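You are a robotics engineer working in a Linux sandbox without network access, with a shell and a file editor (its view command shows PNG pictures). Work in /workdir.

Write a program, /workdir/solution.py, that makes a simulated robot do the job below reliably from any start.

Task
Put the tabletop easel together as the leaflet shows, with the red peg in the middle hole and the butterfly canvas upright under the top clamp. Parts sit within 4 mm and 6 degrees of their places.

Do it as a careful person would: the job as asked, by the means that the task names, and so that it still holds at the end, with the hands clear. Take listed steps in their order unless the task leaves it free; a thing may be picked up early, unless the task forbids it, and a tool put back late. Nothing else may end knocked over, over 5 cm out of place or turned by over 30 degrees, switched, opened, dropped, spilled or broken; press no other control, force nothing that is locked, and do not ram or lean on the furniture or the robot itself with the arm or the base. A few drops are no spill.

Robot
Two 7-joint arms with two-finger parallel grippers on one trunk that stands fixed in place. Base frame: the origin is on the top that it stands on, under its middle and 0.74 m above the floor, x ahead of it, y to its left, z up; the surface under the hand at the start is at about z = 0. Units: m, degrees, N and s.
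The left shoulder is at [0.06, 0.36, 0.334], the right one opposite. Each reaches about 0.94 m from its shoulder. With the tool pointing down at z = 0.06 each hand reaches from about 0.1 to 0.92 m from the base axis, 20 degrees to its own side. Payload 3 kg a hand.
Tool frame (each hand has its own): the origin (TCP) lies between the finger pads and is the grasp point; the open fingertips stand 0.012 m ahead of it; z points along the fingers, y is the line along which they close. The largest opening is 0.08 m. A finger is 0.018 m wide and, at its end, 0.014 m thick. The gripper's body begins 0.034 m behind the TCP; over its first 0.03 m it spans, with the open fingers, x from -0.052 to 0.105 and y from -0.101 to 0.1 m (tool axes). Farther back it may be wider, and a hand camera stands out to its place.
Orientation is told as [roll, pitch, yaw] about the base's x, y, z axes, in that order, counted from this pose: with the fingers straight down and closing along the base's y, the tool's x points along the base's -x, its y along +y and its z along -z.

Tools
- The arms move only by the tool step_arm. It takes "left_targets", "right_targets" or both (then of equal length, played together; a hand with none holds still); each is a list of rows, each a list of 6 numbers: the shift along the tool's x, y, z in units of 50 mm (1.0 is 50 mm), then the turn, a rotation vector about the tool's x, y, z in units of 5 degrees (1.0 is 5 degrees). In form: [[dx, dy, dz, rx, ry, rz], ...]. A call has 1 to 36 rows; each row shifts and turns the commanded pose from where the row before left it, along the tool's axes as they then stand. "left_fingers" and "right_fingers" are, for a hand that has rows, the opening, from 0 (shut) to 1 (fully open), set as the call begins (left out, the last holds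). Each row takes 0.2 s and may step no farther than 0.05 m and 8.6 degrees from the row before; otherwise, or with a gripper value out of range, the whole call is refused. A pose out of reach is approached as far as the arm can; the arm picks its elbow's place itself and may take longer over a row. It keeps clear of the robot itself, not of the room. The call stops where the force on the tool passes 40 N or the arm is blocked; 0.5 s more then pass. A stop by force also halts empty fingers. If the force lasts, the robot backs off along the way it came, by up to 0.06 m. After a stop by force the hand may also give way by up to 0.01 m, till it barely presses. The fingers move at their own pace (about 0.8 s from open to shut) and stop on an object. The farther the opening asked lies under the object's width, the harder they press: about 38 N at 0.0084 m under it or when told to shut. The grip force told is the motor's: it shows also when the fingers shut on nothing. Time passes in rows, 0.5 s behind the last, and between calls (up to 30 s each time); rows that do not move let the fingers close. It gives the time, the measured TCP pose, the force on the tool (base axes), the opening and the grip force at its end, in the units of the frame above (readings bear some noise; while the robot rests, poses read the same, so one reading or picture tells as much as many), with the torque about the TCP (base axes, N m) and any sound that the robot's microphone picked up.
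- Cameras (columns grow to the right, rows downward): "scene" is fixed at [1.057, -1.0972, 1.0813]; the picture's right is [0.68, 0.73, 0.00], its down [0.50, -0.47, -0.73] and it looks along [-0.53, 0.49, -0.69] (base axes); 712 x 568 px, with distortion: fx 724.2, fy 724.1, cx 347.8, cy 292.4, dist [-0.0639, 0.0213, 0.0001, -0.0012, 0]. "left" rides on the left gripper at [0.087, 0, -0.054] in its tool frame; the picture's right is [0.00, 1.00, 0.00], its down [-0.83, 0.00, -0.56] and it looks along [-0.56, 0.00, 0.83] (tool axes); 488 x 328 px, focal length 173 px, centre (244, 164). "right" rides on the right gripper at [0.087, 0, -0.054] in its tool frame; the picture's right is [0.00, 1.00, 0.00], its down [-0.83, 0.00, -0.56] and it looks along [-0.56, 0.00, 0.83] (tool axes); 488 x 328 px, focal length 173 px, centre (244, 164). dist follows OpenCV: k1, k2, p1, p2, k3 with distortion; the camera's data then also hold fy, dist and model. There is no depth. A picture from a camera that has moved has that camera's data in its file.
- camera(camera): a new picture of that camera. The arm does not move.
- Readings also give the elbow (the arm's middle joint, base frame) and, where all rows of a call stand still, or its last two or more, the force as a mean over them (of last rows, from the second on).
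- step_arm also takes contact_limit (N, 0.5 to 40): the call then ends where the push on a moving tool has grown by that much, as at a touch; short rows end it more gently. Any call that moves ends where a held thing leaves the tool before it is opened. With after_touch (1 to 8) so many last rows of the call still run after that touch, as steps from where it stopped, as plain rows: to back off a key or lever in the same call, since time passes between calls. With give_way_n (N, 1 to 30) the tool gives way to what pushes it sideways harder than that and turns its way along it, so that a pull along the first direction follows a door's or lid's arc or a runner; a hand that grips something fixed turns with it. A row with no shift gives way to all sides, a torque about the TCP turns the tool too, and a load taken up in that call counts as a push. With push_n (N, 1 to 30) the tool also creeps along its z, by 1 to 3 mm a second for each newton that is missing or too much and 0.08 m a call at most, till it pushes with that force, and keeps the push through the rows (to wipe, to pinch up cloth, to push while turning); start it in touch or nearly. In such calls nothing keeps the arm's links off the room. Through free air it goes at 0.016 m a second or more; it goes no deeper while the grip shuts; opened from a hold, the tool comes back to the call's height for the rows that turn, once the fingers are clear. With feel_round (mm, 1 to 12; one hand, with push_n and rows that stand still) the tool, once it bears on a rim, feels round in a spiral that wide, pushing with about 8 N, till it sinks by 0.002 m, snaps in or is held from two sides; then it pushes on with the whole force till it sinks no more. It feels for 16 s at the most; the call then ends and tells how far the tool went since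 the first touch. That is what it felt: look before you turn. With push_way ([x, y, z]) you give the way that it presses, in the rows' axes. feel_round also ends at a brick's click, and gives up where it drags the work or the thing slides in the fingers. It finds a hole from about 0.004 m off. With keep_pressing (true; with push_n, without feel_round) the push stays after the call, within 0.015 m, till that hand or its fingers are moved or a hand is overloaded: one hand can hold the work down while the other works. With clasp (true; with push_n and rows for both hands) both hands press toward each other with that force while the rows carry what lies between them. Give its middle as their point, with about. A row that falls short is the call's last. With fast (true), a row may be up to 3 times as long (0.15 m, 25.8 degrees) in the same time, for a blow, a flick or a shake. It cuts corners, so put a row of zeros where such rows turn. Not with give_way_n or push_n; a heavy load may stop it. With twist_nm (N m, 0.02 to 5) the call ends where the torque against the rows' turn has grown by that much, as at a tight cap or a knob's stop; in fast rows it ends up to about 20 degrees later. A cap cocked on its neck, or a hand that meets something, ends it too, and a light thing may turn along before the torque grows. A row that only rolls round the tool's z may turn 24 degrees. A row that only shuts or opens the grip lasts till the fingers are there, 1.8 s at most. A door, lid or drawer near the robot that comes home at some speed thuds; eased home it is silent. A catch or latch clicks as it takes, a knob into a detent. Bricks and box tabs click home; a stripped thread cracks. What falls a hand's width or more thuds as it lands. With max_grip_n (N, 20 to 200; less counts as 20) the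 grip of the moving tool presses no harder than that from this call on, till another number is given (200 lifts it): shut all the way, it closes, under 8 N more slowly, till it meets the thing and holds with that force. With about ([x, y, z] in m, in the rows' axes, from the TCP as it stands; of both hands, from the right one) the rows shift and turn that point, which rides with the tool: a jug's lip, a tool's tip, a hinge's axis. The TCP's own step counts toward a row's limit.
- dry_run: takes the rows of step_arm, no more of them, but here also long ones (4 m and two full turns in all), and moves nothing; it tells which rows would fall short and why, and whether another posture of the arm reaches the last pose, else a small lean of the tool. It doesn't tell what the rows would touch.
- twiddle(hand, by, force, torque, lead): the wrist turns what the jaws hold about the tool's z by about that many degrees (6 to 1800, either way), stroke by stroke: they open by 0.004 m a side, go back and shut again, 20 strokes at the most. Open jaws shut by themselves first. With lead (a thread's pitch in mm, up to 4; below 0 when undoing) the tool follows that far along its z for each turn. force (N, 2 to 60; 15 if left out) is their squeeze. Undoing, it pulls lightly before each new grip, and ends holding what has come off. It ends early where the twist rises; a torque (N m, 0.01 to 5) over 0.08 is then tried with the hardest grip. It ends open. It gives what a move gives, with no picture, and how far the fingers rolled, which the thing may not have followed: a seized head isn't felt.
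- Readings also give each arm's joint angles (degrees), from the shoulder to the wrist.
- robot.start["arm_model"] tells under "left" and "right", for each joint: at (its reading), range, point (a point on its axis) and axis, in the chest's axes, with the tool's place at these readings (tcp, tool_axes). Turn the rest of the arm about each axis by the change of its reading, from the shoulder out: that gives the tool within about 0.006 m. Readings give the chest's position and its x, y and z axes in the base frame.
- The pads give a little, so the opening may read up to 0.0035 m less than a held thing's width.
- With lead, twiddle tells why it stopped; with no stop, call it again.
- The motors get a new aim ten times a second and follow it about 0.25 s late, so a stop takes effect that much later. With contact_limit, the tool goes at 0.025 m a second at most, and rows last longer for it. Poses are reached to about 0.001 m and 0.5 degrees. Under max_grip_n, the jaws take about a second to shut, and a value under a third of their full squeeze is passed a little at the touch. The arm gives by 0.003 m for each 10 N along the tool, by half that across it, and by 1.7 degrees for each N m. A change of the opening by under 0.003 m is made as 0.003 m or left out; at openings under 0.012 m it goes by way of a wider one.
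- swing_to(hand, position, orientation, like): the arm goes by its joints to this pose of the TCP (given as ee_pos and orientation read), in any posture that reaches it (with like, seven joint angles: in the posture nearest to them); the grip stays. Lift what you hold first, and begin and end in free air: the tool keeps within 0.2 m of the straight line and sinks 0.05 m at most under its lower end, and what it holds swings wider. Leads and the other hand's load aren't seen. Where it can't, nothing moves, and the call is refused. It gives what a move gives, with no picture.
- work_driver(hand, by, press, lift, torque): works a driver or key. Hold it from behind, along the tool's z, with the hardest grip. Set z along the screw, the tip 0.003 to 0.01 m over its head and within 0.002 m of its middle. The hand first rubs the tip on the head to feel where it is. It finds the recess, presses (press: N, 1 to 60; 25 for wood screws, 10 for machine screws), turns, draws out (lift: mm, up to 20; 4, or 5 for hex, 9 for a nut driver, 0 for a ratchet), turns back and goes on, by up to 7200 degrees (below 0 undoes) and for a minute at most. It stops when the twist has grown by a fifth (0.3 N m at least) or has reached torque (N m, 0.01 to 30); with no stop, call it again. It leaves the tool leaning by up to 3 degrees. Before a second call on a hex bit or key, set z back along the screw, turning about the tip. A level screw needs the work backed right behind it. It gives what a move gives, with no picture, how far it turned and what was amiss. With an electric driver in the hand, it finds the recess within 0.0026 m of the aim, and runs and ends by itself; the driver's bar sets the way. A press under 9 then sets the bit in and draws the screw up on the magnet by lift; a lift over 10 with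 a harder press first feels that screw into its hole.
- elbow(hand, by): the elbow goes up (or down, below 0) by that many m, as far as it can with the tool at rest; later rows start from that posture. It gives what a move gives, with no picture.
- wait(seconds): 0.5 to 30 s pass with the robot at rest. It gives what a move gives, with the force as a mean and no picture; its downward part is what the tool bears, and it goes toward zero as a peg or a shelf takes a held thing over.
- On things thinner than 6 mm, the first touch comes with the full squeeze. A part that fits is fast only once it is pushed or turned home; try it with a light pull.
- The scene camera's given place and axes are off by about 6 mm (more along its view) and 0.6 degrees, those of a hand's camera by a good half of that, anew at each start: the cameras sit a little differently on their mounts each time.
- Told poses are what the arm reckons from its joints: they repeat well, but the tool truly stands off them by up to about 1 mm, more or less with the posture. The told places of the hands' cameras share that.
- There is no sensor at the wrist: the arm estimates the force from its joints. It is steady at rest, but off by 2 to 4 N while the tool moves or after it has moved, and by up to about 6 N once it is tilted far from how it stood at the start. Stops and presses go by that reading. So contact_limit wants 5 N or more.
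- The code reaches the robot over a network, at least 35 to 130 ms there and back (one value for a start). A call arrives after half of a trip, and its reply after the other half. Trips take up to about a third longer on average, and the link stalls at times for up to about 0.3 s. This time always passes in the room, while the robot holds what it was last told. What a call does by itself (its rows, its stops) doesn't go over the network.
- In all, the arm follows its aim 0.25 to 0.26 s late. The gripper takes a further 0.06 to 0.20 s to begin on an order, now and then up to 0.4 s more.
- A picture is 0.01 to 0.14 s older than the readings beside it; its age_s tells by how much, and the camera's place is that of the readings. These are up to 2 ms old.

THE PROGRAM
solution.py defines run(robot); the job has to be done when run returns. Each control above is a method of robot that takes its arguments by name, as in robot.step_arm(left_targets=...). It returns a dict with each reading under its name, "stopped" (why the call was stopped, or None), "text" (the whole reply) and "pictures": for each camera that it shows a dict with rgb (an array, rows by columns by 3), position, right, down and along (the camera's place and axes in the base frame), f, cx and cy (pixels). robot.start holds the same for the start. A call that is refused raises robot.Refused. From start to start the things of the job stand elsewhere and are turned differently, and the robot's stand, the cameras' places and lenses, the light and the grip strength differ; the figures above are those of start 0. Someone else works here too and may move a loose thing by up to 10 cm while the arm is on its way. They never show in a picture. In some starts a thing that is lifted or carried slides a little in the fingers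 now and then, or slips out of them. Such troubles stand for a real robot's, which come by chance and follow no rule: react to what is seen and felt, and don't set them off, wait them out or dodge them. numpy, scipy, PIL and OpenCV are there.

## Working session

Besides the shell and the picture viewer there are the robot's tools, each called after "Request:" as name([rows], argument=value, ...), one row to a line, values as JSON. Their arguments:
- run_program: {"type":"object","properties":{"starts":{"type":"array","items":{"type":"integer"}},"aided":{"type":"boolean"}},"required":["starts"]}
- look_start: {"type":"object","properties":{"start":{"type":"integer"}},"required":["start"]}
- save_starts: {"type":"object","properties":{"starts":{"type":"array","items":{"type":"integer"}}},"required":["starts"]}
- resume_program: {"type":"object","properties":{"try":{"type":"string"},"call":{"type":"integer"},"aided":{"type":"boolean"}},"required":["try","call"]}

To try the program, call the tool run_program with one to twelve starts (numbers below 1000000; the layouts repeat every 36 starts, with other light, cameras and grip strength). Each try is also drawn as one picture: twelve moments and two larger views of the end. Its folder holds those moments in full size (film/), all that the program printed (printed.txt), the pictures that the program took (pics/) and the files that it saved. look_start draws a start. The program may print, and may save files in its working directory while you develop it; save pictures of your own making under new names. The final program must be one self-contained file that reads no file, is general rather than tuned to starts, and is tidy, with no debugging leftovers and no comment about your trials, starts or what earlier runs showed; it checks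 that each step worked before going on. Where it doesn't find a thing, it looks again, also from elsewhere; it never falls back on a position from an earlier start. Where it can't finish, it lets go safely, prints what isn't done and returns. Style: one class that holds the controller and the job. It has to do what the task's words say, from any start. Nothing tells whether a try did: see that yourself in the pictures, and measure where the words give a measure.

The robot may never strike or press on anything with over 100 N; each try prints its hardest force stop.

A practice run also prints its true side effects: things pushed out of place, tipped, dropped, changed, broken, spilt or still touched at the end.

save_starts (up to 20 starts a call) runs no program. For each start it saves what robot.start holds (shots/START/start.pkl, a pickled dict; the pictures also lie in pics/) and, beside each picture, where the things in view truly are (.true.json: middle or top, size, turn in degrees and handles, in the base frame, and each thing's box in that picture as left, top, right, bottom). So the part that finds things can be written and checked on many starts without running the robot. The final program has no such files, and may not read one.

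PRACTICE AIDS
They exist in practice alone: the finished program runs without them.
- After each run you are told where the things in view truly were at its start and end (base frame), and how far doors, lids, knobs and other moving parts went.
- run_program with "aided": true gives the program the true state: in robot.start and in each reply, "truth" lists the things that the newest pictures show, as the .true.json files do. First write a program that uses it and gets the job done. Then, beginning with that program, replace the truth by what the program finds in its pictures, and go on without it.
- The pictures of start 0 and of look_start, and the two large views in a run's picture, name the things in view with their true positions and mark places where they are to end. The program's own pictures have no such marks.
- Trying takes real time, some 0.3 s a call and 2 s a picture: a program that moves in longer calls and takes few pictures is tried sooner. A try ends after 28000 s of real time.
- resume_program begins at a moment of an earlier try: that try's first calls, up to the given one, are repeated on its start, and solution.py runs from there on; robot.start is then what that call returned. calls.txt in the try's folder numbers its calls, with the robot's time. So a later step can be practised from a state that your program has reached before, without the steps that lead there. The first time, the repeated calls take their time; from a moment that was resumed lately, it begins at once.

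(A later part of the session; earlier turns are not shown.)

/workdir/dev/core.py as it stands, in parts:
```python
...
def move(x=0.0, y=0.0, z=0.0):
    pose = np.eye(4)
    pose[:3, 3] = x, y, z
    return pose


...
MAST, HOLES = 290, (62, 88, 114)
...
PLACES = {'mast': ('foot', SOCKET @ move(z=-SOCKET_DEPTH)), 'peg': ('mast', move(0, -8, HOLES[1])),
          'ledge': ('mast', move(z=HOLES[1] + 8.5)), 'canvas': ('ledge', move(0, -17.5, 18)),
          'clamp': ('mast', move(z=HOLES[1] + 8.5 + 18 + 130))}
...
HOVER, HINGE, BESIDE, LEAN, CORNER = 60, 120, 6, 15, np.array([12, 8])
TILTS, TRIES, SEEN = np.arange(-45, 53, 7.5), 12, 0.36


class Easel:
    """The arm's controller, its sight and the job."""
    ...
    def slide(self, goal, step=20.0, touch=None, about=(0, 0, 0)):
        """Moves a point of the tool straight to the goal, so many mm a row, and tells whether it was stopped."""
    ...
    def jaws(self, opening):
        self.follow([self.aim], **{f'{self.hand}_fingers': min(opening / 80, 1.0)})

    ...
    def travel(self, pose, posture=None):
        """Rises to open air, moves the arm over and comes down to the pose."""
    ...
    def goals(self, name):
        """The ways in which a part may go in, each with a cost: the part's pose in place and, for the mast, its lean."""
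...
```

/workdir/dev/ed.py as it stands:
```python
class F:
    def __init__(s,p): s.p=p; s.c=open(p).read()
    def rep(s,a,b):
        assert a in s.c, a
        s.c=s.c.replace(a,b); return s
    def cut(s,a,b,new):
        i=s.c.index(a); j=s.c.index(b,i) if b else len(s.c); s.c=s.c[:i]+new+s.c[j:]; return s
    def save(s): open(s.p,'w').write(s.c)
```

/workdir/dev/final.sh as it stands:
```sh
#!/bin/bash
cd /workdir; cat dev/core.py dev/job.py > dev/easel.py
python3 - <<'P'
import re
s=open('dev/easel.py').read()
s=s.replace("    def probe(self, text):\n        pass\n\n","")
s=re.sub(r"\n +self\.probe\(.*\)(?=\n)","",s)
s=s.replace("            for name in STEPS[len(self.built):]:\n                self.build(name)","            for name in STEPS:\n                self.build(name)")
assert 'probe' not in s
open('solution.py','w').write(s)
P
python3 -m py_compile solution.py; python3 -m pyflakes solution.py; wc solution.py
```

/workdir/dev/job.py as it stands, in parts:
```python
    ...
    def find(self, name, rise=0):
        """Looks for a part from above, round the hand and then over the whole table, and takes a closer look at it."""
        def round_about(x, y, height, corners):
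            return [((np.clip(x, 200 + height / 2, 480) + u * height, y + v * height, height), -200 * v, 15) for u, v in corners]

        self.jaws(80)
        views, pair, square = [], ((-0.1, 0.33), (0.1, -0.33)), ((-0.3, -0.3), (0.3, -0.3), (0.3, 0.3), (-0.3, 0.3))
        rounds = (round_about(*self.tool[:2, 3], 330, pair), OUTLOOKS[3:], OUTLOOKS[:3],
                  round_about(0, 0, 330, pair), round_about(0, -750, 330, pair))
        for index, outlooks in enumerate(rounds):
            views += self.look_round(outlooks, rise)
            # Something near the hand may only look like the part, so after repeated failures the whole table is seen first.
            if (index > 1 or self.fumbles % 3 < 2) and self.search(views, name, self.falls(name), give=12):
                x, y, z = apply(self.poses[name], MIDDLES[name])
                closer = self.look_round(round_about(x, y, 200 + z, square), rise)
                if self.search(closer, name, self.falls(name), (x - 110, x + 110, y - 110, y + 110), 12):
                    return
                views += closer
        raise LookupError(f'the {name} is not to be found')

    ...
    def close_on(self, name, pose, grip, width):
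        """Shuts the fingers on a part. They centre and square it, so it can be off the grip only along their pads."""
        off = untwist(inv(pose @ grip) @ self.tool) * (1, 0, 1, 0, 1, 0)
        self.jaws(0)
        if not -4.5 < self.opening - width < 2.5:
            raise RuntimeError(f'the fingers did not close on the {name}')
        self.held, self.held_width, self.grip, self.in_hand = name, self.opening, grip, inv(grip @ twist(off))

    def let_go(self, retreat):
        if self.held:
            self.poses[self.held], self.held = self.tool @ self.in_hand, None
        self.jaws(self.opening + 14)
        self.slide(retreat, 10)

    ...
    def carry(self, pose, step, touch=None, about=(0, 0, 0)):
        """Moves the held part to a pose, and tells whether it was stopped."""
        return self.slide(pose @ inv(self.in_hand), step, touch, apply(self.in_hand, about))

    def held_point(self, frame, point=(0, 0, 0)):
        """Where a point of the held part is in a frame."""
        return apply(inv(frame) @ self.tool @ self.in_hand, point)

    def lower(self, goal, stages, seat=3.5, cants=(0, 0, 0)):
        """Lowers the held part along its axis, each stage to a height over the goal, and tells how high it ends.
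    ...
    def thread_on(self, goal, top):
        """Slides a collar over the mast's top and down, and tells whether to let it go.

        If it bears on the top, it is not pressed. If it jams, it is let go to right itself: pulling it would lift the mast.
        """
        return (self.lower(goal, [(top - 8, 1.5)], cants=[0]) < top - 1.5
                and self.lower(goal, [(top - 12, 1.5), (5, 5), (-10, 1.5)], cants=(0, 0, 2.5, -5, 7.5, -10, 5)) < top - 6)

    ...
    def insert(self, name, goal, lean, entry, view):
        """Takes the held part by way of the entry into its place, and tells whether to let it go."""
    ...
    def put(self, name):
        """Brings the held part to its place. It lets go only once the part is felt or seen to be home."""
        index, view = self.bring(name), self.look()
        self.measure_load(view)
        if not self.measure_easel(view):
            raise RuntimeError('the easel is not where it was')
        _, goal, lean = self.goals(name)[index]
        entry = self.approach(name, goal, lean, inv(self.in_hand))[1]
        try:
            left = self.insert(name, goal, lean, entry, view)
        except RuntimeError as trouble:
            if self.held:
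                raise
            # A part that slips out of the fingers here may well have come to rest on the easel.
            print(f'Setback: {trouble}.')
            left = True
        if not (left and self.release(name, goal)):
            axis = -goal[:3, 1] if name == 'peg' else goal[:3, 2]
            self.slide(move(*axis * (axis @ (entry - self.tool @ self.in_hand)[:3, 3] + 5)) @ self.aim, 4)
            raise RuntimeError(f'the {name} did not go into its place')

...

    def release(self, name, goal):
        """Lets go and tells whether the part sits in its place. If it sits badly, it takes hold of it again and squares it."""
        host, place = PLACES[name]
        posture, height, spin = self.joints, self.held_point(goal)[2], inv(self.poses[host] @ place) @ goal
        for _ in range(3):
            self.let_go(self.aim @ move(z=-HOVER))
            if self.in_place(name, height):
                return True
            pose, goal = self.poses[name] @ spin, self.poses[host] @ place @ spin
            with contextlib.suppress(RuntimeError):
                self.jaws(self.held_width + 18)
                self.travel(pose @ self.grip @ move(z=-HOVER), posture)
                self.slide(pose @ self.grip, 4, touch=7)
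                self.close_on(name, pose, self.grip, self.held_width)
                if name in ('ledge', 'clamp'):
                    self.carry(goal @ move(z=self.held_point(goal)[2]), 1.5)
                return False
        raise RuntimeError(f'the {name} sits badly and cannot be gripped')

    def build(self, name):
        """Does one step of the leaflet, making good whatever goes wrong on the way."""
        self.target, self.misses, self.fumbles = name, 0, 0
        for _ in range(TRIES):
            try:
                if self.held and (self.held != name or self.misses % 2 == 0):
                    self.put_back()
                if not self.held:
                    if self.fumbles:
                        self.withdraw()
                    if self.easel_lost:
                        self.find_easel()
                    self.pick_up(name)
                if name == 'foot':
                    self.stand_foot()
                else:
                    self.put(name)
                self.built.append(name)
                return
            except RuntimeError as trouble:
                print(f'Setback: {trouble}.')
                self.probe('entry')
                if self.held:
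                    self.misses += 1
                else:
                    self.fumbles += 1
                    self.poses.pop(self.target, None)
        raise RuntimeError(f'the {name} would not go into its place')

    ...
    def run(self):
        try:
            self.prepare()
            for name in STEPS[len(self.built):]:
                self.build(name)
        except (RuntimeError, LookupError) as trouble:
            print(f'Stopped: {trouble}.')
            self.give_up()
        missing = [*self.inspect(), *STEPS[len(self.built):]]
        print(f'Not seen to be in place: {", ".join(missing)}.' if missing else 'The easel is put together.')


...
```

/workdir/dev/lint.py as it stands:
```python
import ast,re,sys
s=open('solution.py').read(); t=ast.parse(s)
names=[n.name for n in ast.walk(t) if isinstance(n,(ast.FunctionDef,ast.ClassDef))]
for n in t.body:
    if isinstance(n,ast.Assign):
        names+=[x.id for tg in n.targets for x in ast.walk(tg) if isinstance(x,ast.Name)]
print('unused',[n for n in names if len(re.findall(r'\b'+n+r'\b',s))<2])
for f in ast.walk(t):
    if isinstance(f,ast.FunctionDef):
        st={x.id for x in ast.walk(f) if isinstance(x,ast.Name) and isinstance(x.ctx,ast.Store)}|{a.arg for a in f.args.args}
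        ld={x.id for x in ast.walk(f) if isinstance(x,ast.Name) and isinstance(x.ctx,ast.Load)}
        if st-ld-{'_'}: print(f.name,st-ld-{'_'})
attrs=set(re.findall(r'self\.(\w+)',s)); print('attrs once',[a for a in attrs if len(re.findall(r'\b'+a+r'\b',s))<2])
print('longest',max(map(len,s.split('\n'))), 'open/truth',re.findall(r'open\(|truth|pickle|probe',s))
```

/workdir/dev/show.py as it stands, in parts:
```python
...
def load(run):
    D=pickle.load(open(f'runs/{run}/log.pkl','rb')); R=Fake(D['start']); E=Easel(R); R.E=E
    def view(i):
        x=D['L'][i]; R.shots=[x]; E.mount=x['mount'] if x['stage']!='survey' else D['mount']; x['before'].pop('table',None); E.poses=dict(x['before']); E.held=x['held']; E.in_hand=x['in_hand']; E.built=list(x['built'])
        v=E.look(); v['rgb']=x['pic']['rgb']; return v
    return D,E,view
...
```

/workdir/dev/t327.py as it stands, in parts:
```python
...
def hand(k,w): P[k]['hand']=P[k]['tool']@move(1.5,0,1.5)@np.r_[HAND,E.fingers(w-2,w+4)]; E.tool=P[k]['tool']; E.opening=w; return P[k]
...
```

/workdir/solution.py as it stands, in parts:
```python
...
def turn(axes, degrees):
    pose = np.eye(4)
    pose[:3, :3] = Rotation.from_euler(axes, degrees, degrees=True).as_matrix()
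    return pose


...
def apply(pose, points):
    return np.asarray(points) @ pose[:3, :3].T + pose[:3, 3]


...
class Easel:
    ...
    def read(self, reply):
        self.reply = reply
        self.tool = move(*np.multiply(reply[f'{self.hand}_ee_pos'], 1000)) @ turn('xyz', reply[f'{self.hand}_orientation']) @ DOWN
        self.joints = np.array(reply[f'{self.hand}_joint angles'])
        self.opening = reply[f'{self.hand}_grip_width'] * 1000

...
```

```bash
cd /workdir && cat > /tmp/e.py <<'P'
import sys; sys.path.insert(0,'dev')
from ed import F
j=F('dev/job.py')
j.cut("    def release(self, name, goal):","    def build(self, name):",'''    def retake(self, name, goal, pose, posture):
        """Takes hold again of a part that sits badly, and tells whether it is to be drawn out for a new try.

        A collar is squared. If it is well on the mast, it is then pushed on down: pulling it would lift the mast.
        """
        self.jaws(self.held_width + 18)
        self.travel(pose @ self.grip @ move(z=-HOVER), posture)
        self.slide(pose @ self.grip, 4, touch=7)
        self.close_on(name, pose, self.grip, self.held_width)
        if name in ('ledge', 'clamp'):
            height = self.held_point(goal)[2]
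            self.carry(goal @ move(z=height), 1.5)
            if height < MAST - PLACES[name][1][2, 3] - 18:
                self.lower(goal, [(min(height, 5), 5), (-10, 1.5)], cants=CANTS)
                return False
        return True

    def release(self, name, goal):
        """Lets go and tells whether the part sits in its place. If it does not, it is back in the hand."""
        host, place = PLACES[name]
        posture, height, spin = self.joints, self.held_point(goal)[2], inv(self.poses[host] @ place) @ goal
        for attempt in range(4):
            with contextlib.suppress(RuntimeError):
                if attempt and self.retake(name, self.poses[host] @ place @ spin, self.poses[name] @ spin, posture):
                    return False
            if self.held:
                height = self.held_point(goal)[2]
            self.let_go(self.aim @ move(z=-HOVER))
            if self.in_place(name, height):
                return True
        raise RuntimeError(f'the {name} sits badly and cannot be set right')

    def mind_clock(self):
        if self.reply['clock'] - self.robot.start['clock'] > PATIENCE:
            raise TimeoutError('the setbacks have taken too long')

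''')
j.rep("cants=(0, 0, 2.5, -5, 7.5, -10, 5))","cants=CANTS)")
j.rep("""        for index, outlooks in enumerate(rounds):
""","""        for index, outlooks in enumerate(rounds):
            self.mind_clock()
""")
j.rep("""                print(f'Setback: {trouble}.')
                if self.held:
                    self.misses += 1""","""                print(f'Setback: {trouble}.')
                self.mind_clock()
                if self.held:
                    self.misses += 1""")
j.rep("        except (RuntimeError, LookupError) as trouble:\n            print(f'Stopped","        except (RuntimeError, LookupError, TimeoutError) as trouble:\n            print(f'Stopped")
j.rep("            left = self.insert(","            loosed = self.insert(").rep("            left = True","            loosed = True").rep("if not (left and self.release","if not (loosed and self.release")
j.save()
F('dev/core.py').rep("TILTS, TRIES, SEEN = np.arange(-45, 53, 7.5), 12, 0.36\n","TILTS, CANTS = np.arange(-45, 53, 7.5), (0, 0, 2.5, -5, 7.5, -10, 5)\n# The tries for each step, the seconds after which no setback is made good, and the support at which a thing counts as seen.\nTRIES, PATIENCE, SEEN = 12, 1500, 0.36\n").save()
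P
python3 /tmp/e.py && dev/final.sh 2>/dev/null; python3 dev/lint.py; cp solution.py dev/final_v4.py
cat > /tmp/t.py <<'P'
import sys,pickle,numpy as np; sys.path.insert(0,'/workdir')
import solution as S
D=pickle.load(open('/workdir/runs/072_start325/log.pkl','rb')); print('clock' in D['start'], D['start']['clock'])
class R: start=D['start']
for name,call,h in (('ledge',105,22),('ledge',105,0),('clamp',153,37),('canvas',128,0),('peg',78,0),('mast',48,0)):
    E=S.Easel(R); E.__dict__.update({k:(dict(v) if isinstance(v,dict) else v) for k,v in D['snaps'][call].items()}); E.grip=S.inv(E.in_hand); log=[]
    _,goal,_=E.goals(name)[0]; E.tool=E.aim=goal@S.move(z=h)@E.grip; w=E.held_width
    def go(p,*a,**k): E.tool=E.aim=p; return False
    E.slide=E.travel=go; E.jaws=lambda o: setattr(E,'opening',o or w); ans=[False,True]
    def in_place(n,height): log.append(round(height)); E.poses[n]=E.poses[S.PLACES[n][0]]@S.PLACES[n][1]@S.move(z=h); return ans.pop(0)
    E.in_place=in_place; print(name,h,E.release(name,goal),E.held,log); E.mind_clock()
P
OMP_NUM_THREADS=1 python3 /tmp/t.py; grep -c "FAULT\|probe\|pickle" solution.py
```

```text
unused ['__init__']
attrs once []
longest 143 open/truth []
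True 0.0
0
Traceback (most recent call last):
  File "/tmp/e.py", line 46, in <module>
    j.rep("""                print(f'Setback: {trouble}.')
    ~~~~~^^^^^^^^^^^^^^^^^^^^^^^^^^^^^^^^^^^^^^^^^^^^^^^^^
                    if self.held:
                    ^^^^^^^^^^^^^
    ...<2 lines>...
                    if self.held:
                    ^^^^^^^^^^^^^
                        self.misses += 1""")
                        ^^^^^^^^^^^^^^^^^^^^
  File "/workdir/dev/ed.py", line 4, in rep
    assert a in s.c, a
           ^^^^^^^^
AssertionError:                 print(f'Setback: {trouble}.')
                if self.held:
                    self.misses += 1
Traceback (most recent call last):
  File "/tmp/t.py", line 11, in <module>
    E.in_place=in_place; print(name,h,E.release(name,goal),E.held,log); E.mind_clock()
                                      ~~~~~~~~~^^^^^^^^^^^
  File "/workdir/solution.py", line 1347, in release
    for view in itertools.chain([self.look()], self.front_views()):
                                 ~~~~~~~~~^^
  File "/workdir/solution.py", line 479, in look
    picture = self.robot.camera(camera='right')['pictures']['right']
              ^^^^^^^^^^^^^^^^^
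AttributeError: type object 'R' has no attribute 'camera'
```

```bash
cd /workdir && python3 - <<'P'
s=open('/tmp/e.py').read()
a=s.index('j.rep("""                print(f\'Setback'); b=s.index('j.rep("        except (RuntimeError, LookupError)')
s=s[:a]+'''j.rep("""                if self.held:
                    self.misses += 1""","""                self.mind_clock()
                if self.held:
                    self.misses += 1""")
'''+s[b:]
open('/tmp/e.py','w').write(s)
P
python3 /tmp/e.py && dev/final.sh 2>/dev/null && true; python3 dev/lint.py; cp solution.py dev/final_v4.py; OMP_NUM_THREADS=1 python3 /tmp/t.py; grep -c "FAULT\|probe\|pickle" solution.py; diff dev/final_v3.py solution.py | grep '^>' | cut -c1-150
```

```text
 1494 11491 88249 solution.py
unused ['__init__']
attrs once []
longest 143 open/truth []
True 0.0
ledge 22 True None [22, -10]
ledge 0 True None [0, -10]
clamp 37 False clamp [37]
canvas 0 False canvas [0]
peg 0 False peg [0]
mast 0 False mast [0]
0
> TILTS, CANTS = np.arange(-45, 53, 7.5), (0, 0, 2.5, -5, 7.5, -10, 5)
> # The tries for each step, the seconds after which no setback is made good, and the support at which a thing counts as seen.
> TRIES, PATIENCE, SEEN = 12, 1500, 0.36
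>         self.target = self.held = self.held_width = self.grip = self.in_hand = self.pickup = None
>             self.mind_clock()
>             slides = {(far * x, far * z) for far in range(0, 43, 6) for x, _, z in downs}
>             if support < 0.5:
>                 slides.update(itertools.product(range(-32, 33, 8), range(-8, 33, 8)))
>             shifts = [(x, 0, z, 0, pitch, 0) for x, z in slides for pitch in range(-42, 43, 7)]
>         """Looks for a part at or up to a height over its place: its support, its share of the error allowed, and its pose."""
>         sideways, outwards = range(-36, 37, 9) if name == 'canvas' else [0], (0, -5, -10) if name == 'peg' else [0]
>         shifts = [(x, y, 0, 0, 0, 0) for x in sideways for y in outwards]
>         if name == 'canvas':
>             # It may also stand on one corner, or partly on the ledge's lip.
>             shifts = [(x, 0, 6, 0, cant, yaw) for x in sideways for cant, yaw in ((-6, 0), (6, 0), (0, -10), (0, 10))]
>             askew, better = self.refit([view], {name: goal}, goal, (4, 3, 3, 2, 3, 4), shifts)
>             if better > support + 0.12:
>                 poses, support = askew, better
>         return support, error, poses[name]
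>         self.held, self.held_width, self.grip, self.in_hand = name, self.opening, grip, inv(grip @ twist(off))
>                 and self.lower(goal, [(top - 12, 1.5), (5, 5), (-10, 1.5)], cants=CANTS) < top - 6)
>     def insert(self, name, goal, lean, entry, view):
>         """Takes the held part by way of the entry into its place, and tells whether to let it go."""
>         if self.carry(entry, 10, 8):
>             raise RuntimeError(f'the {name} met something on its way')
>         if name == 'mast':
>             return self.tip_in(goal, lean)
>         if name == 'peg':
>             return self.plug_in(goal, view)
>         if name == 'canvas':
>             return -7.5 < self.lower(goal, [(-10, 1.5)]) < 4.5
>         return self.thread_on(goal, MAST - PLACES[name][1][2, 3])
> 
>         try:
>             loosed = self.insert(name, goal, lean, entry, view)
>         except RuntimeError as trouble:
>             if self.held:
>                 raise
>             # A part that slips out of the fingers here may well have come to rest on the easel.
>             print(f'Setback: {trouble}.')
>             loosed = True
>         if not (loosed and self.release(name, goal)):
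>     def in_place(self, name, height):
>         """Tells whether a part that was let go at this height is seen in its place. If not, it notes where it is seen best."""
>         self.poses[name] = self.poses[host] @ place @ move(z=max(height, 0))
>         best, astray = (SEEN, None), False
>             support, error, pose = self.measure_part(view, name, height)
>             astray |= support > SEEN and error > 2
>             if support > SEEN and error < 0.7 and not astray:
>             if support > best[0] and self.marks([view], name, pose) > 0.6:
>                 best = support, pose
>         if best[1] is None:
>         self.poses[name] = best[1]
>     def retake(self, name, goal, pose, posture):
>         """Takes hold again of a part that sits badly, and tells whether it is to be drawn out for a new try.
> 
>         A collar is squared. If it is well on the mast, it is then pushed on down: pulling it would lift the mast.
>         """
>         self.jaws(self.held_width + 18)
>         self.travel(pose @ self.grip @ move(z=-HOVER), posture)
>         self.slide(pose @ self.grip, 4, touch=7)
>         self.close_on(name, pose, self.grip, self.held_width)
>         if name in ('ledge', 'clamp'):
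>             height = self.held_point(goal)[2]
>             self.carry(goal @ move(z=height), 1.5)
>             if height < MAST - PLACES[name][1][2, 3] - 18:
>                 self.lower(goal, [(min(height, 5), 5), (-10, 1.5)], cants=CANTS)
>                 return False
>         return True
> 
>     def release(self, name, goal):
>         """Lets go and tells whether the part sits in its place. If it does not, it is back in the hand."""
>         host, place = PLACES[name]
>         posture, height, spin = self.joints, self.held_point(goal)[2], inv(self.poses[host] @ place) @ goal
>         for attempt in range(4):
>             with contextlib.suppress(RuntimeError):
>                 if attempt and self.retake(name, self.poses[host] @ place @ spin, self.poses[name] @ spin, posture):
>                     return False
>             if self.held:
>                 height = self.held_point(goal)[2]
>             self.let_go(self.aim @ move(z=-HOVER))
>             if self.in_place(name, height):
>                 return True
>         raise RuntimeError(f'the {name} sits badly and cannot be set right')
> 
>     def mind_clock(self):
>         if self.reply['clock'] - self.robot.start['clock'] > PATIENCE:
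>             raise TimeoutError('the setbacks have taken too long')
> 
>                 self.mind_clock()
>             doubtful = [name for name, (support, error, pose) in verdicts.items()
>                         if support < SEEN or error > 1 or (name == 'canvas' and self.marks([view], name, pose) < 0.6)]
>         except (RuntimeError, LookupError, TimeoutError) as trouble:
```

Request:
run_program(starts=[336,337,338,339,340,341,342,343,344,345,346,347], aided=false)

```text
start 336: the program ran to its end; ended at 636 s after 289 calls; force stops 0; side effects: none; picture: runs/074_start336/film.png
truly, at the start (base frame, m): easel foot middle [0.384, -0.606, 0.035], turned -159.0 degrees; easel mast middle [0.313, -0.251, 0.021], turned 179.0 degrees; ledge peg middle [0.385, -0.132, 0.015], turned 89.0 degrees; canvas ledge middle [0.431, -0.315, 0.019], turned -36.0 degrees; butterfly canvas middle [0.249, -0.189, 0.071], turned 89.0 degrees; top clamp middle [0.444, -0.188, 0.014], turned 9.0 degrees; easel parts board middle [0.328, -0.251, 0.01], turned 89.0 degrees
truly, at the end (base frame, m): easel foot middle [0.37, -0.692, 0.035], turned -169.0 degrees; easel mast middle [0.38, -0.743, 0.169], turned -169.0 degrees; ledge peg middle [0.376, -0.723, 0.114], turned -164.0 degrees; canvas ledge middle [0.377, -0.727, 0.135], turned -169.0 degrees; butterfly canvas middle [0.377, -0.735, 0.205], turned -169.0 degrees; top clamp middle [0.383, -0.758, 0.272], turned -170.0 degrees; easel leaflet middle [0.111, -0.715, 0.133], turned 82.0 degrees; easel parts board middle [0.328, -0.251, 0.01], turned 89.0 degrees
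Setback: the foot is not where it was.
Setback: the ledge slipped out of the fingers.
Setback: the ledge slipped out of the fingers.
Setback: the ledge slipped out of the fingers.
The easel is put together.

start 337: the program ran to its end; ended at 417 s after 176 calls; force stops 0; side effects: none; picture: runs/074_start337/film.png
truly, at the start (base frame, m): easel foot middle [0.276, -0.609, 0.035], turned 171.0 degrees; easel mast middle [0.32, -0.252, 0.021], turned 179.0 degrees; ledge peg middle [0.392, -0.133, 0.015], turned 89.0 degrees; canvas ledge middle [0.438, -0.362, 0.018], turned 125.0 degrees; butterfly canvas middle [0.256, -0.19, 0.071], turned 89.0 degrees; top clamp middle [0.398, -0.202, 0.02], turned 89.0 degrees; easel parts board middle [0.335, -0.252, 0.01], turned 89.0 degrees
truly, at the end (base frame, m): easel foot middle [0.378, -0.691, 0.035], turned -170.0 degrees; easel mast middle [0.387, -0.742, 0.169], turned -170.0 degrees; ledge peg middle [0.383, -0.722, 0.114], turned -164.0 degrees; canvas ledge middle [0.385, -0.726, 0.135], turned -170.0 degrees; butterfly canvas middle [0.386, -0.733, 0.205], turned -170.0 degrees; top clamp middle [0.391, -0.757, 0.272], turned -170.0 degrees; easel parts board middle [0.335, -0.252, 0.01], turned 89.0 degrees
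The easel is put together.

start 338: the program ran to its end; ended at 443 s after 180 calls; force stops 0; side effects: none; picture: runs/074_start338/film.png
truly, at the start (base frame, m): easel foot middle [0.305, -0.611, 0.035], turned -37.0 degrees; easel mast middle [0.331, -0.253, 0.021], turned -177.0 degrees; ledge peg middle [0.393, -0.13, 0.015], turned 93.0 degrees; canvas ledge middle [0.415, -0.329, 0.019], turned 93.0 degrees; butterfly canvas middle [0.263, -0.197, 0.071], turned 93.0 degrees; top clamp middle [0.437, -0.205, 0.017], turned 80.0 degrees; easel parts board middle [0.346, -0.253, 0.01], turned 93.0 degrees
truly, at the end (base frame, m): easel foot middle [0.39, -0.69, 0.035], turned -169.0 degrees; easel mast middle [0.399, -0.741, 0.169], turned -169.0 degrees; ledge peg middle [0.396, -0.721, 0.114], turned -164.0 degrees; canvas ledge middle [0.396, -0.725, 0.135], turned -169.0 degrees; butterfly canvas middle [0.397, -0.732, 0.205], turned -169.0 degrees; top clamp middle [0.402, -0.755, 0.272], turned -169.0 degrees; easel parts board middle [0.346, -0.253, 0.01], turned 93.0 degrees
The easel is put together.

start 339: the program ran to its end; ended at 453 s after 190 calls; force stops 0; side effects: none; picture: runs/074_start339/film.png
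truly, at the start (base frame, m): easel foot middle [0.296, -0.585, 0.035], turned -7.0 degrees; easel mast middle [0.318, -0.211, 0.021], turned 172.0 degrees; ledge peg middle [0.404, -0.102, 0.015], turned 82.0 degrees; canvas ledge middle [0.425, -0.358, 0.018], turned -155.0 degrees; butterfly canvas middle [0.262, -0.142, 0.071], turned 82.0 degrees; top clamp middle [0.441, -0.193, 0.016], turned -32.0 degrees; easel parts board middle [0.333, -0.213, 0.01], turned 82.0 degrees; easel leaflet middle [0.073, -0.724, 0.133], turned 92.0 degrees
truly, at the end (base frame, m): easel foot middle [0.37, -0.687, 0.035], turned -167.0 degrees; easel mast middle [0.381, -0.737, 0.169], turned -167.0 degrees; ledge peg middle [0.376, -0.718, 0.114], turned -162.0 degrees; canvas ledge middle [0.377, -0.721, 0.135], turned -167.0 degrees; butterfly canvas middle [0.378, -0.729, 0.205], turned -167.0 degrees; top clamp middle [0.384, -0.752, 0.272], turned -167.0 degrees; easel leaflet middle [0.073, -0.724, 0.133], turned 92.0 degrees; easel parts board middle [0.333, -0.213, 0.01], turned 82.0 degrees
Setback: the mast did not go into its place.
The easel is put together.

start 340: the program ran to its end; ended at 435 s after 177 calls; force stops 0; side effects: none; picture: runs/074_start340/film.png
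truly, at the start (base frame, m): easel foot middle [0.289, -0.606, 0.035], turned -61.0 degrees; easel mast middle [0.317, -0.266, 0.021], turned -166.0 degrees; ledge peg middle [0.355, -0.133, 0.015], turned 104.0 degrees; canvas ledge middle [0.462, -0.327, 0.019], turned -52.0 degrees; butterfly canvas middle [0.239, -0.224, 0.071], turned 104.0 degrees; top clamp middle [0.408, -0.183, 0.019], turned 140.0 degrees; easel parts board middle [0.331, -0.263, 0.01], turned 104.0 degrees; easel leaflet middle [0.031, -0.727, 0.133], turned 94.0 degrees
truly, at the end (base frame, m): easel foot middle [0.372, -0.691, 0.035], turned -170.0 degrees; easel mast middle [0.381, -0.742, 0.169], turned -170.0 degrees; ledge peg middle [0.378, -0.722, 0.114], turned -164.0 degrees; canvas ledge middle [0.378, -0.726, 0.135], turned -170.0 degrees; butterfly canvas middle [0.378, -0.733, 0.205], turned -169.0 degrees; top clamp middle [0.384, -0.757, 0.272], turned -170.0 degrees; easel parts board middle [0.331, -0.263, 0.01], turned 104.0 degrees
The easel is put together.

start 341: the program ran to its end; ended at 435 s after 177 calls; force stops 0; side effects: none; picture: runs/074_start341/film.png
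truly, at the start (base frame, m): easel foot middle [0.307, -0.623, 0.035], turned 16.0 degrees; easel mast middle [0.325, -0.232, 0.021], turned 176.0 degrees; ledge peg middle [0.402, -0.117, 0.015], turned 86.0 degrees; canvas ledge middle [0.442, -0.318, 0.019], turned -157.0 degrees; butterfly canvas middle [0.264, -0.168, 0.071], turned 86.0 degrees; top clamp middle [0.404, -0.186, 0.02], turned 86.0 degrees; easel parts board middle [0.34, -0.233, 0.01], turned 86.0 degrees
truly, at the end (base frame, m): easel foot middle [0.382, -0.692, 0.035], turned -169.0 degrees; easel mast middle [0.392, -0.743, 0.169], turned -169.0 degrees; ledge peg middle [0.388, -0.723, 0.114], turned -163.0 degrees; canvas ledge middle [0.389, -0.727, 0.135], turned -169.0 degrees; butterfly canvas middle [0.391, -0.734, 0.205], turned -169.0 degrees; top clamp middle [0.395, -0.757, 0.272], turned -169.0 degrees; easel parts board middle [0.34, -0.233, 0.01], turned 86.0 degrees; easel leaflet middle [0.073, -0.724, 0.133], turned 91.0 degrees
The easel is put together.

start 342: the program ran to its end; ended at 422 s after 174 calls; force stops 0; side effects: none; picture: runs/074_start342/film.png
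truly, at the start (base frame, m): easel foot middle [0.27, -0.543, 0.035], turned 101.0 degrees; easel mast middle [0.317, -0.235, 0.021], turned -176.0 degrees; ledge peg middle [0.378, -0.111, 0.015], turned 94.0 degrees; canvas ledge middle [0.429, -0.338, 0.019], turned 77.0 degrees; butterfly canvas middle [0.248, -0.18, 0.071], turned 94.0 degrees; top clamp middle [0.446, -0.168, 0.013], turned -41.0 degrees; easel parts board middle [0.332, -0.234, 0.01], turned 94.0 degrees
truly, at the end (base frame, m): easel foot middle [0.373, -0.693, 0.035], turned -170.0 degrees; easel mast middle [0.382, -0.744, 0.169], turned -170.0 degrees; ledge peg middle [0.378, -0.724, 0.114], turned -163.0 degrees; canvas ledge middle [0.379, -0.728, 0.135], turned -170.0 degrees; butterfly canvas middle [0.379, -0.735, 0.205], turned -170.0 degrees; top clamp middle [0.385, -0.758, 0.272], turned -170.0 degrees; easel parts board middle [0.332, -0.234, 0.01], turned 94.0 degrees
The easel is put together.

start 343: the program ran to its end; ended at 486 s after 208 calls; force stops 0; side effects: none; picture: runs/074_start343/film.png
truly, at the start (base frame, m): easel foot middle [0.339, -0.611, 0.035], turned -17.0 degrees; easel mast middle [0.308, -0.228, 0.021], turned 176.0 degrees; ledge peg middle [0.386, -0.114, 0.015], turned 86.0 degrees; canvas ledge middle [0.4, -0.328, 0.019], turned -87.0 degrees; butterfly canvas middle [0.248, -0.164, 0.071], turned 86.0 degrees; top clamp middle [0.445, -0.177, 0.013], turned -95.0 degrees; easel parts board middle [0.323, -0.23, 0.01], turned 86.0 degrees
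truly, at the end (base frame, m): easel foot middle [0.368, -0.69, 0.035], turned -170.0 degrees; easel mast middle [0.377, -0.741, 0.169], turned -170.0 degrees; ledge peg middle [0.374, -0.721, 0.114], turned -165.0 degrees; canvas ledge middle [0.374, -0.725, 0.135], turned -170.0 degrees; butterfly canvas middle [0.374, -0.732, 0.205], turned -169.0 degrees; top clamp middle [0.38, -0.755, 0.272], turned -170.0 degrees; easel leaflet middle [0.068, -0.706, 0.133], turned 99.0 degrees; easel parts board middle [0.323, -0.23, 0.01], turned 86.0 degrees
Setback: the ledge slipped out of the fingers.
The easel is put together.

start 344: the program ran to its end; ended at 666 s after 320 calls; force stops 0; side effects: none; picture: runs/074_start344/film.png
truly, at the start (base frame, m): easel foot middle [0.369, -0.573, 0.035], turned 133.0 degrees; easel mast middle [0.318, -0.25, 0.021], turned -177.0 degrees; ledge peg middle [0.38, -0.126, 0.015], turned 93.0 degrees; canvas ledge middle [0.401, -0.326, 0.019], turned 93.0 degrees; butterfly canvas middle [0.25, -0.194, 0.071], turned 93.0 degrees; top clamp middle [0.391, -0.194, 0.02], turned 93.0 degrees; easel parts board middle [0.333, -0.249, 0.01], turned 93.0 degrees
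truly, at the end (base frame, m): easel foot middle [0.376, -0.691, 0.035], turned -169.0 degrees; easel mast middle [0.385, -0.742, 0.169], turned -169.0 degrees; ledge peg middle [0.381, -0.722, 0.114], turned -164.0 degrees; canvas ledge middle [0.383, -0.726, 0.135], turned -169.0 degrees; butterfly canvas middle [0.382, -0.734, 0.205], turned -169.0 degrees; top clamp middle [0.388, -0.757, 0.272], turned -169.0 degrees; easel parts board middle [0.333, -0.249, 0.01], turned 93.0 degrees
Setback: the foot does not stand where it was put.
Setback: the canvas slipped out of the fingers.
Setback: the clamp slipped out of the fingers.
Setback: the clamp slipped out of the fingers.
The easel is put together.

start 345: the program ran to its end; ended at 672 s after 276 calls; force stops 0; side effects: none; picture: runs/074_start345/film.png
truly, at the start (base frame, m): easel foot middle [0.314, -0.546, 0.035], turned 105.0 degrees; easel mast middle [0.29, -0.198, 0.021], turned -179.0 degrees; ledge peg middle [0.356, -0.076, 0.015], turned 91.0 degrees; canvas ledge middle [0.397, -0.269, 0.019], turned -29.0 degrees; butterfly canvas middle [0.224, -0.139, 0.071], turned 91.0 degrees; top clamp middle [0.409, -0.15, 0.016], turned 72.0 degrees; easel parts board middle [0.305, -0.197, 0.01], turned 91.0 degrees
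truly, at the end (base frame, m): easel foot middle [0.351, -0.698, 0.035], turned -170.0 degrees; easel mast middle [0.359, -0.749, 0.169], turned -170.0 degrees; ledge peg middle [0.356, -0.729, 0.114], turned -166.0 degrees; canvas ledge middle [0.356, -0.733, 0.135], turned -171.0 degrees; butterfly canvas middle [0.357, -0.74, 0.205], turned -170.0 degrees; top clamp middle [0.362, -0.764, 0.272], turned -170.0 degrees
Setback: the peg did not go into its place.
Setback: the peg has shifted in the fingers.
Setback: the peg did not go into its place.
Setback: the canvas did not go into its place.
The easel is put together.

start 346: the program ran to its end; ended at 477 s after 182 calls; force stops 0; side effects: none; picture: runs/074_start346/film.png
truly, at the start (base frame, m): easel foot middle [0.274, -0.573, 0.035], turned -40.0 degrees; easel mast middle [0.26, -0.181, 0.021], turned 166.0 degrees; ledge peg middle [0.356, -0.081, 0.015], turned 76.0 degrees; canvas ledge middle [0.328, -0.302, 0.019], turned -80.0 degrees; butterfly canvas middle [0.212, -0.107, 0.071], turned 76.0 degrees; top clamp middle [0.383, -0.026, 0.013], turned -20.0 degrees; easel parts board middle [0.274, -0.184, 0.01], turned 76.0 degrees
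truly, at the end (base frame, m): easel foot middle [0.316, -0.693, 0.035], turned -170.0 degrees; easel mast middle [0.326, -0.743, 0.169], turned -170.0 degrees; ledge peg middle [0.322, -0.724, 0.114], turned -164.0 degrees; canvas ledge middle [0.322, -0.727, 0.135], turned -170.0 degrees; butterfly canvas middle [0.324, -0.735, 0.205], turned -170.0 degrees; top clamp middle [0.329, -0.758, 0.272], turned -170.0 degrees; easel leaflet middle [-0.004, -0.706, 0.133], turned 80.0 degrees
The easel is put together.

start 347: the program ran to its end; ended at 455 s after 180 calls; force stops 0; side effects: none; picture: runs/074_start347/film.png
truly, at the start (base frame, m): easel foot middle [0.342, -0.57, 0.035], turned 24.0 degrees; easel mast middle [0.322, -0.209, 0.021], turned 171.0 degrees; ledge peg middle [0.408, -0.101, 0.015], turned 81.0 degrees; canvas ledge middle [0.45, -0.31, 0.017], turned -60.0 degrees; butterfly canvas middle [0.266, -0.14, 0.071], turned 81.0 degrees; top clamp middle [0.405, -0.169, 0.02], turned 81.0 degrees; easel parts board middle [0.336, -0.211, 0.01], turned 81.0 degrees; easel leaflet middle [0.041, -0.738, 0.133], turned 105.0 degrees
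truly, at the end (base frame, m): easel foot middle [0.379, -0.692, 0.035], turned -169.0 degrees; easel mast middle [0.389, -0.743, 0.169], turned -169.0 degrees; ledge peg middle [0.385, -0.723, 0.114], turned -164.0 degrees; canvas ledge middle [0.386, -0.727, 0.135], turned -169.0 degrees; butterfly canvas middle [0.387, -0.734, 0.205], turned -169.0 degrees; top clamp middle [0.391, -0.758, 0.272], turned -169.0 degrees
The easel is put together.
```

View /workdir/runs/074_start345/film.png

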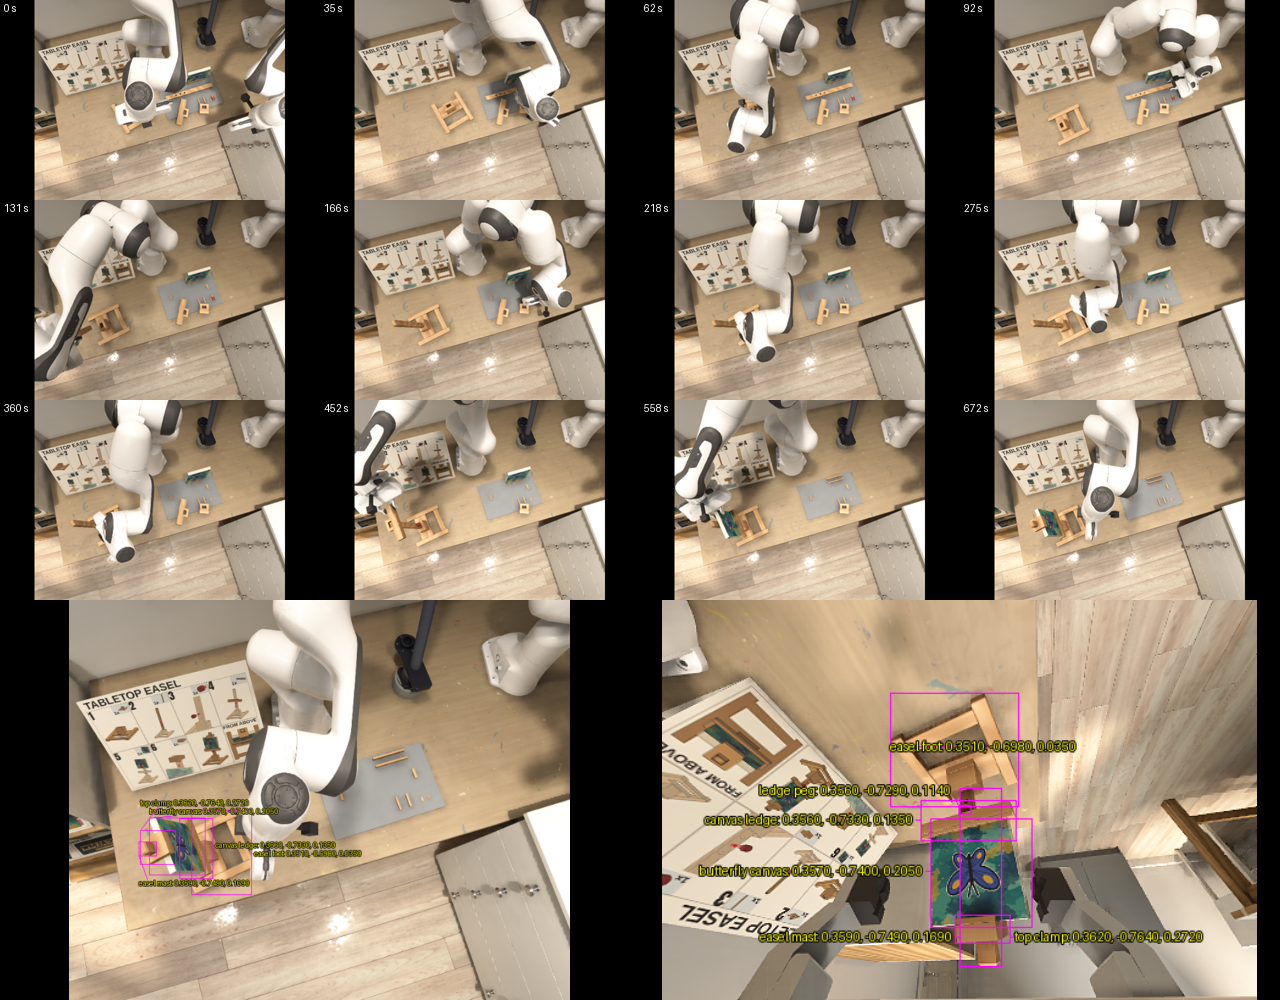

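```bash
cd /workdir && cmp solution.py dev/final_v4.py && cmp solution.py runs/074_start345/solution.py && echo same && python3 - <<'P'
import numpy as np, solution as S
T={336:(370,-692,-169,380,-743,169,376,-723,114,377,-727,135,377,-735,205,383,-758,272),
337:(378,-691,-170,387,-742,169,383,-722,114,385,-726,135,386,-733,205,391,-757,272),
338:(390,-690,-169,399,-741,169,396,-721,114,396,-725,135,397,-732,205,402,-755,272),
339:(370,-687,-167,381,-737,169,376,-718,114,377,-721,135,378,-729,205,384,-752,272),
340:(372,-691,-170,381,-742,169,378,-722,114,378,-726,135,378,-733,205,384,-757,272),
341:(382,-692,-169,392,-743,169,388,-723,114,389,-727,135,391,-734,205,395,-757,272),
342:(373,-693,-170,382,-744,169,378,-724,114,379,-728,135,379,-735,205,385,-758,272),
343:(368,-690,-170,377,-741,169,374,-721,114,374,-725,135,374,-732,205,380,-755,272),
344:(376,-691,-169,385,-742,169,381,-722,114,383,-726,135,382,-734,205,388,-757,272),
345:(351,-698,-170,359,-749,169,356,-729,114,356,-733,135,357,-740,205,362,-764,272),
346:(316,-693,-170,326,-743,169,322,-724,114,322,-727,135,324,-735,205,329,-758,272),
347:(379,-692,-169,389,-743,169,385,-723,114,386,-727,135,387,-734,205,391,-758,272)}
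MID={'mast':(0,0,145),'peg':(0,1,0),'ledge':(0,-8.5,12.5),'canvas':(0,0,65),'clamp':(0,-8.5,5.5)}
worst={n:0 for n in MID}
for s,t in T.items():
    P={'foot':S.move(t[0],t[1])@S.turn('z',t[2])}; got=dict(zip(MID,np.reshape(t[3:],(5,3))))
    for n in MID:
        h,pl=S.PLACES[n]; P[n]=P[h]@pl@(S.SAG if n=='mast' else np.eye(4))
        worst[n]=max(worst[n],np.linalg.norm(S.apply(P[n],MID[n])-got[n]))
print({n:round(float(w),1) for n,w in worst.items()})
P
cat runs/074_*/printed.txt | grep Setback | sort | uniq -c
```

```text
same
{'mast': 1.8, 'peg': 1.7, 'ledge': 1.5, 'canvas': 2.6, 'clamp': 2.0}
      1 Setback: the canvas did not go into its place.
      1 Setback: the canvas slipped out of the fingers.
      2 Setback: the clamp slipped out of the fingers.
      1 Setback: the foot does not stand where it was put.
      1 Setback: the foot is not where it was.
      4 Setback: the ledge slipped out of the fingers.
      1 Setback: the mast did not go into its place.
      2 Setback: the peg did not go into its place.
      1 Setback: the peg has shifted in the fingers.
```

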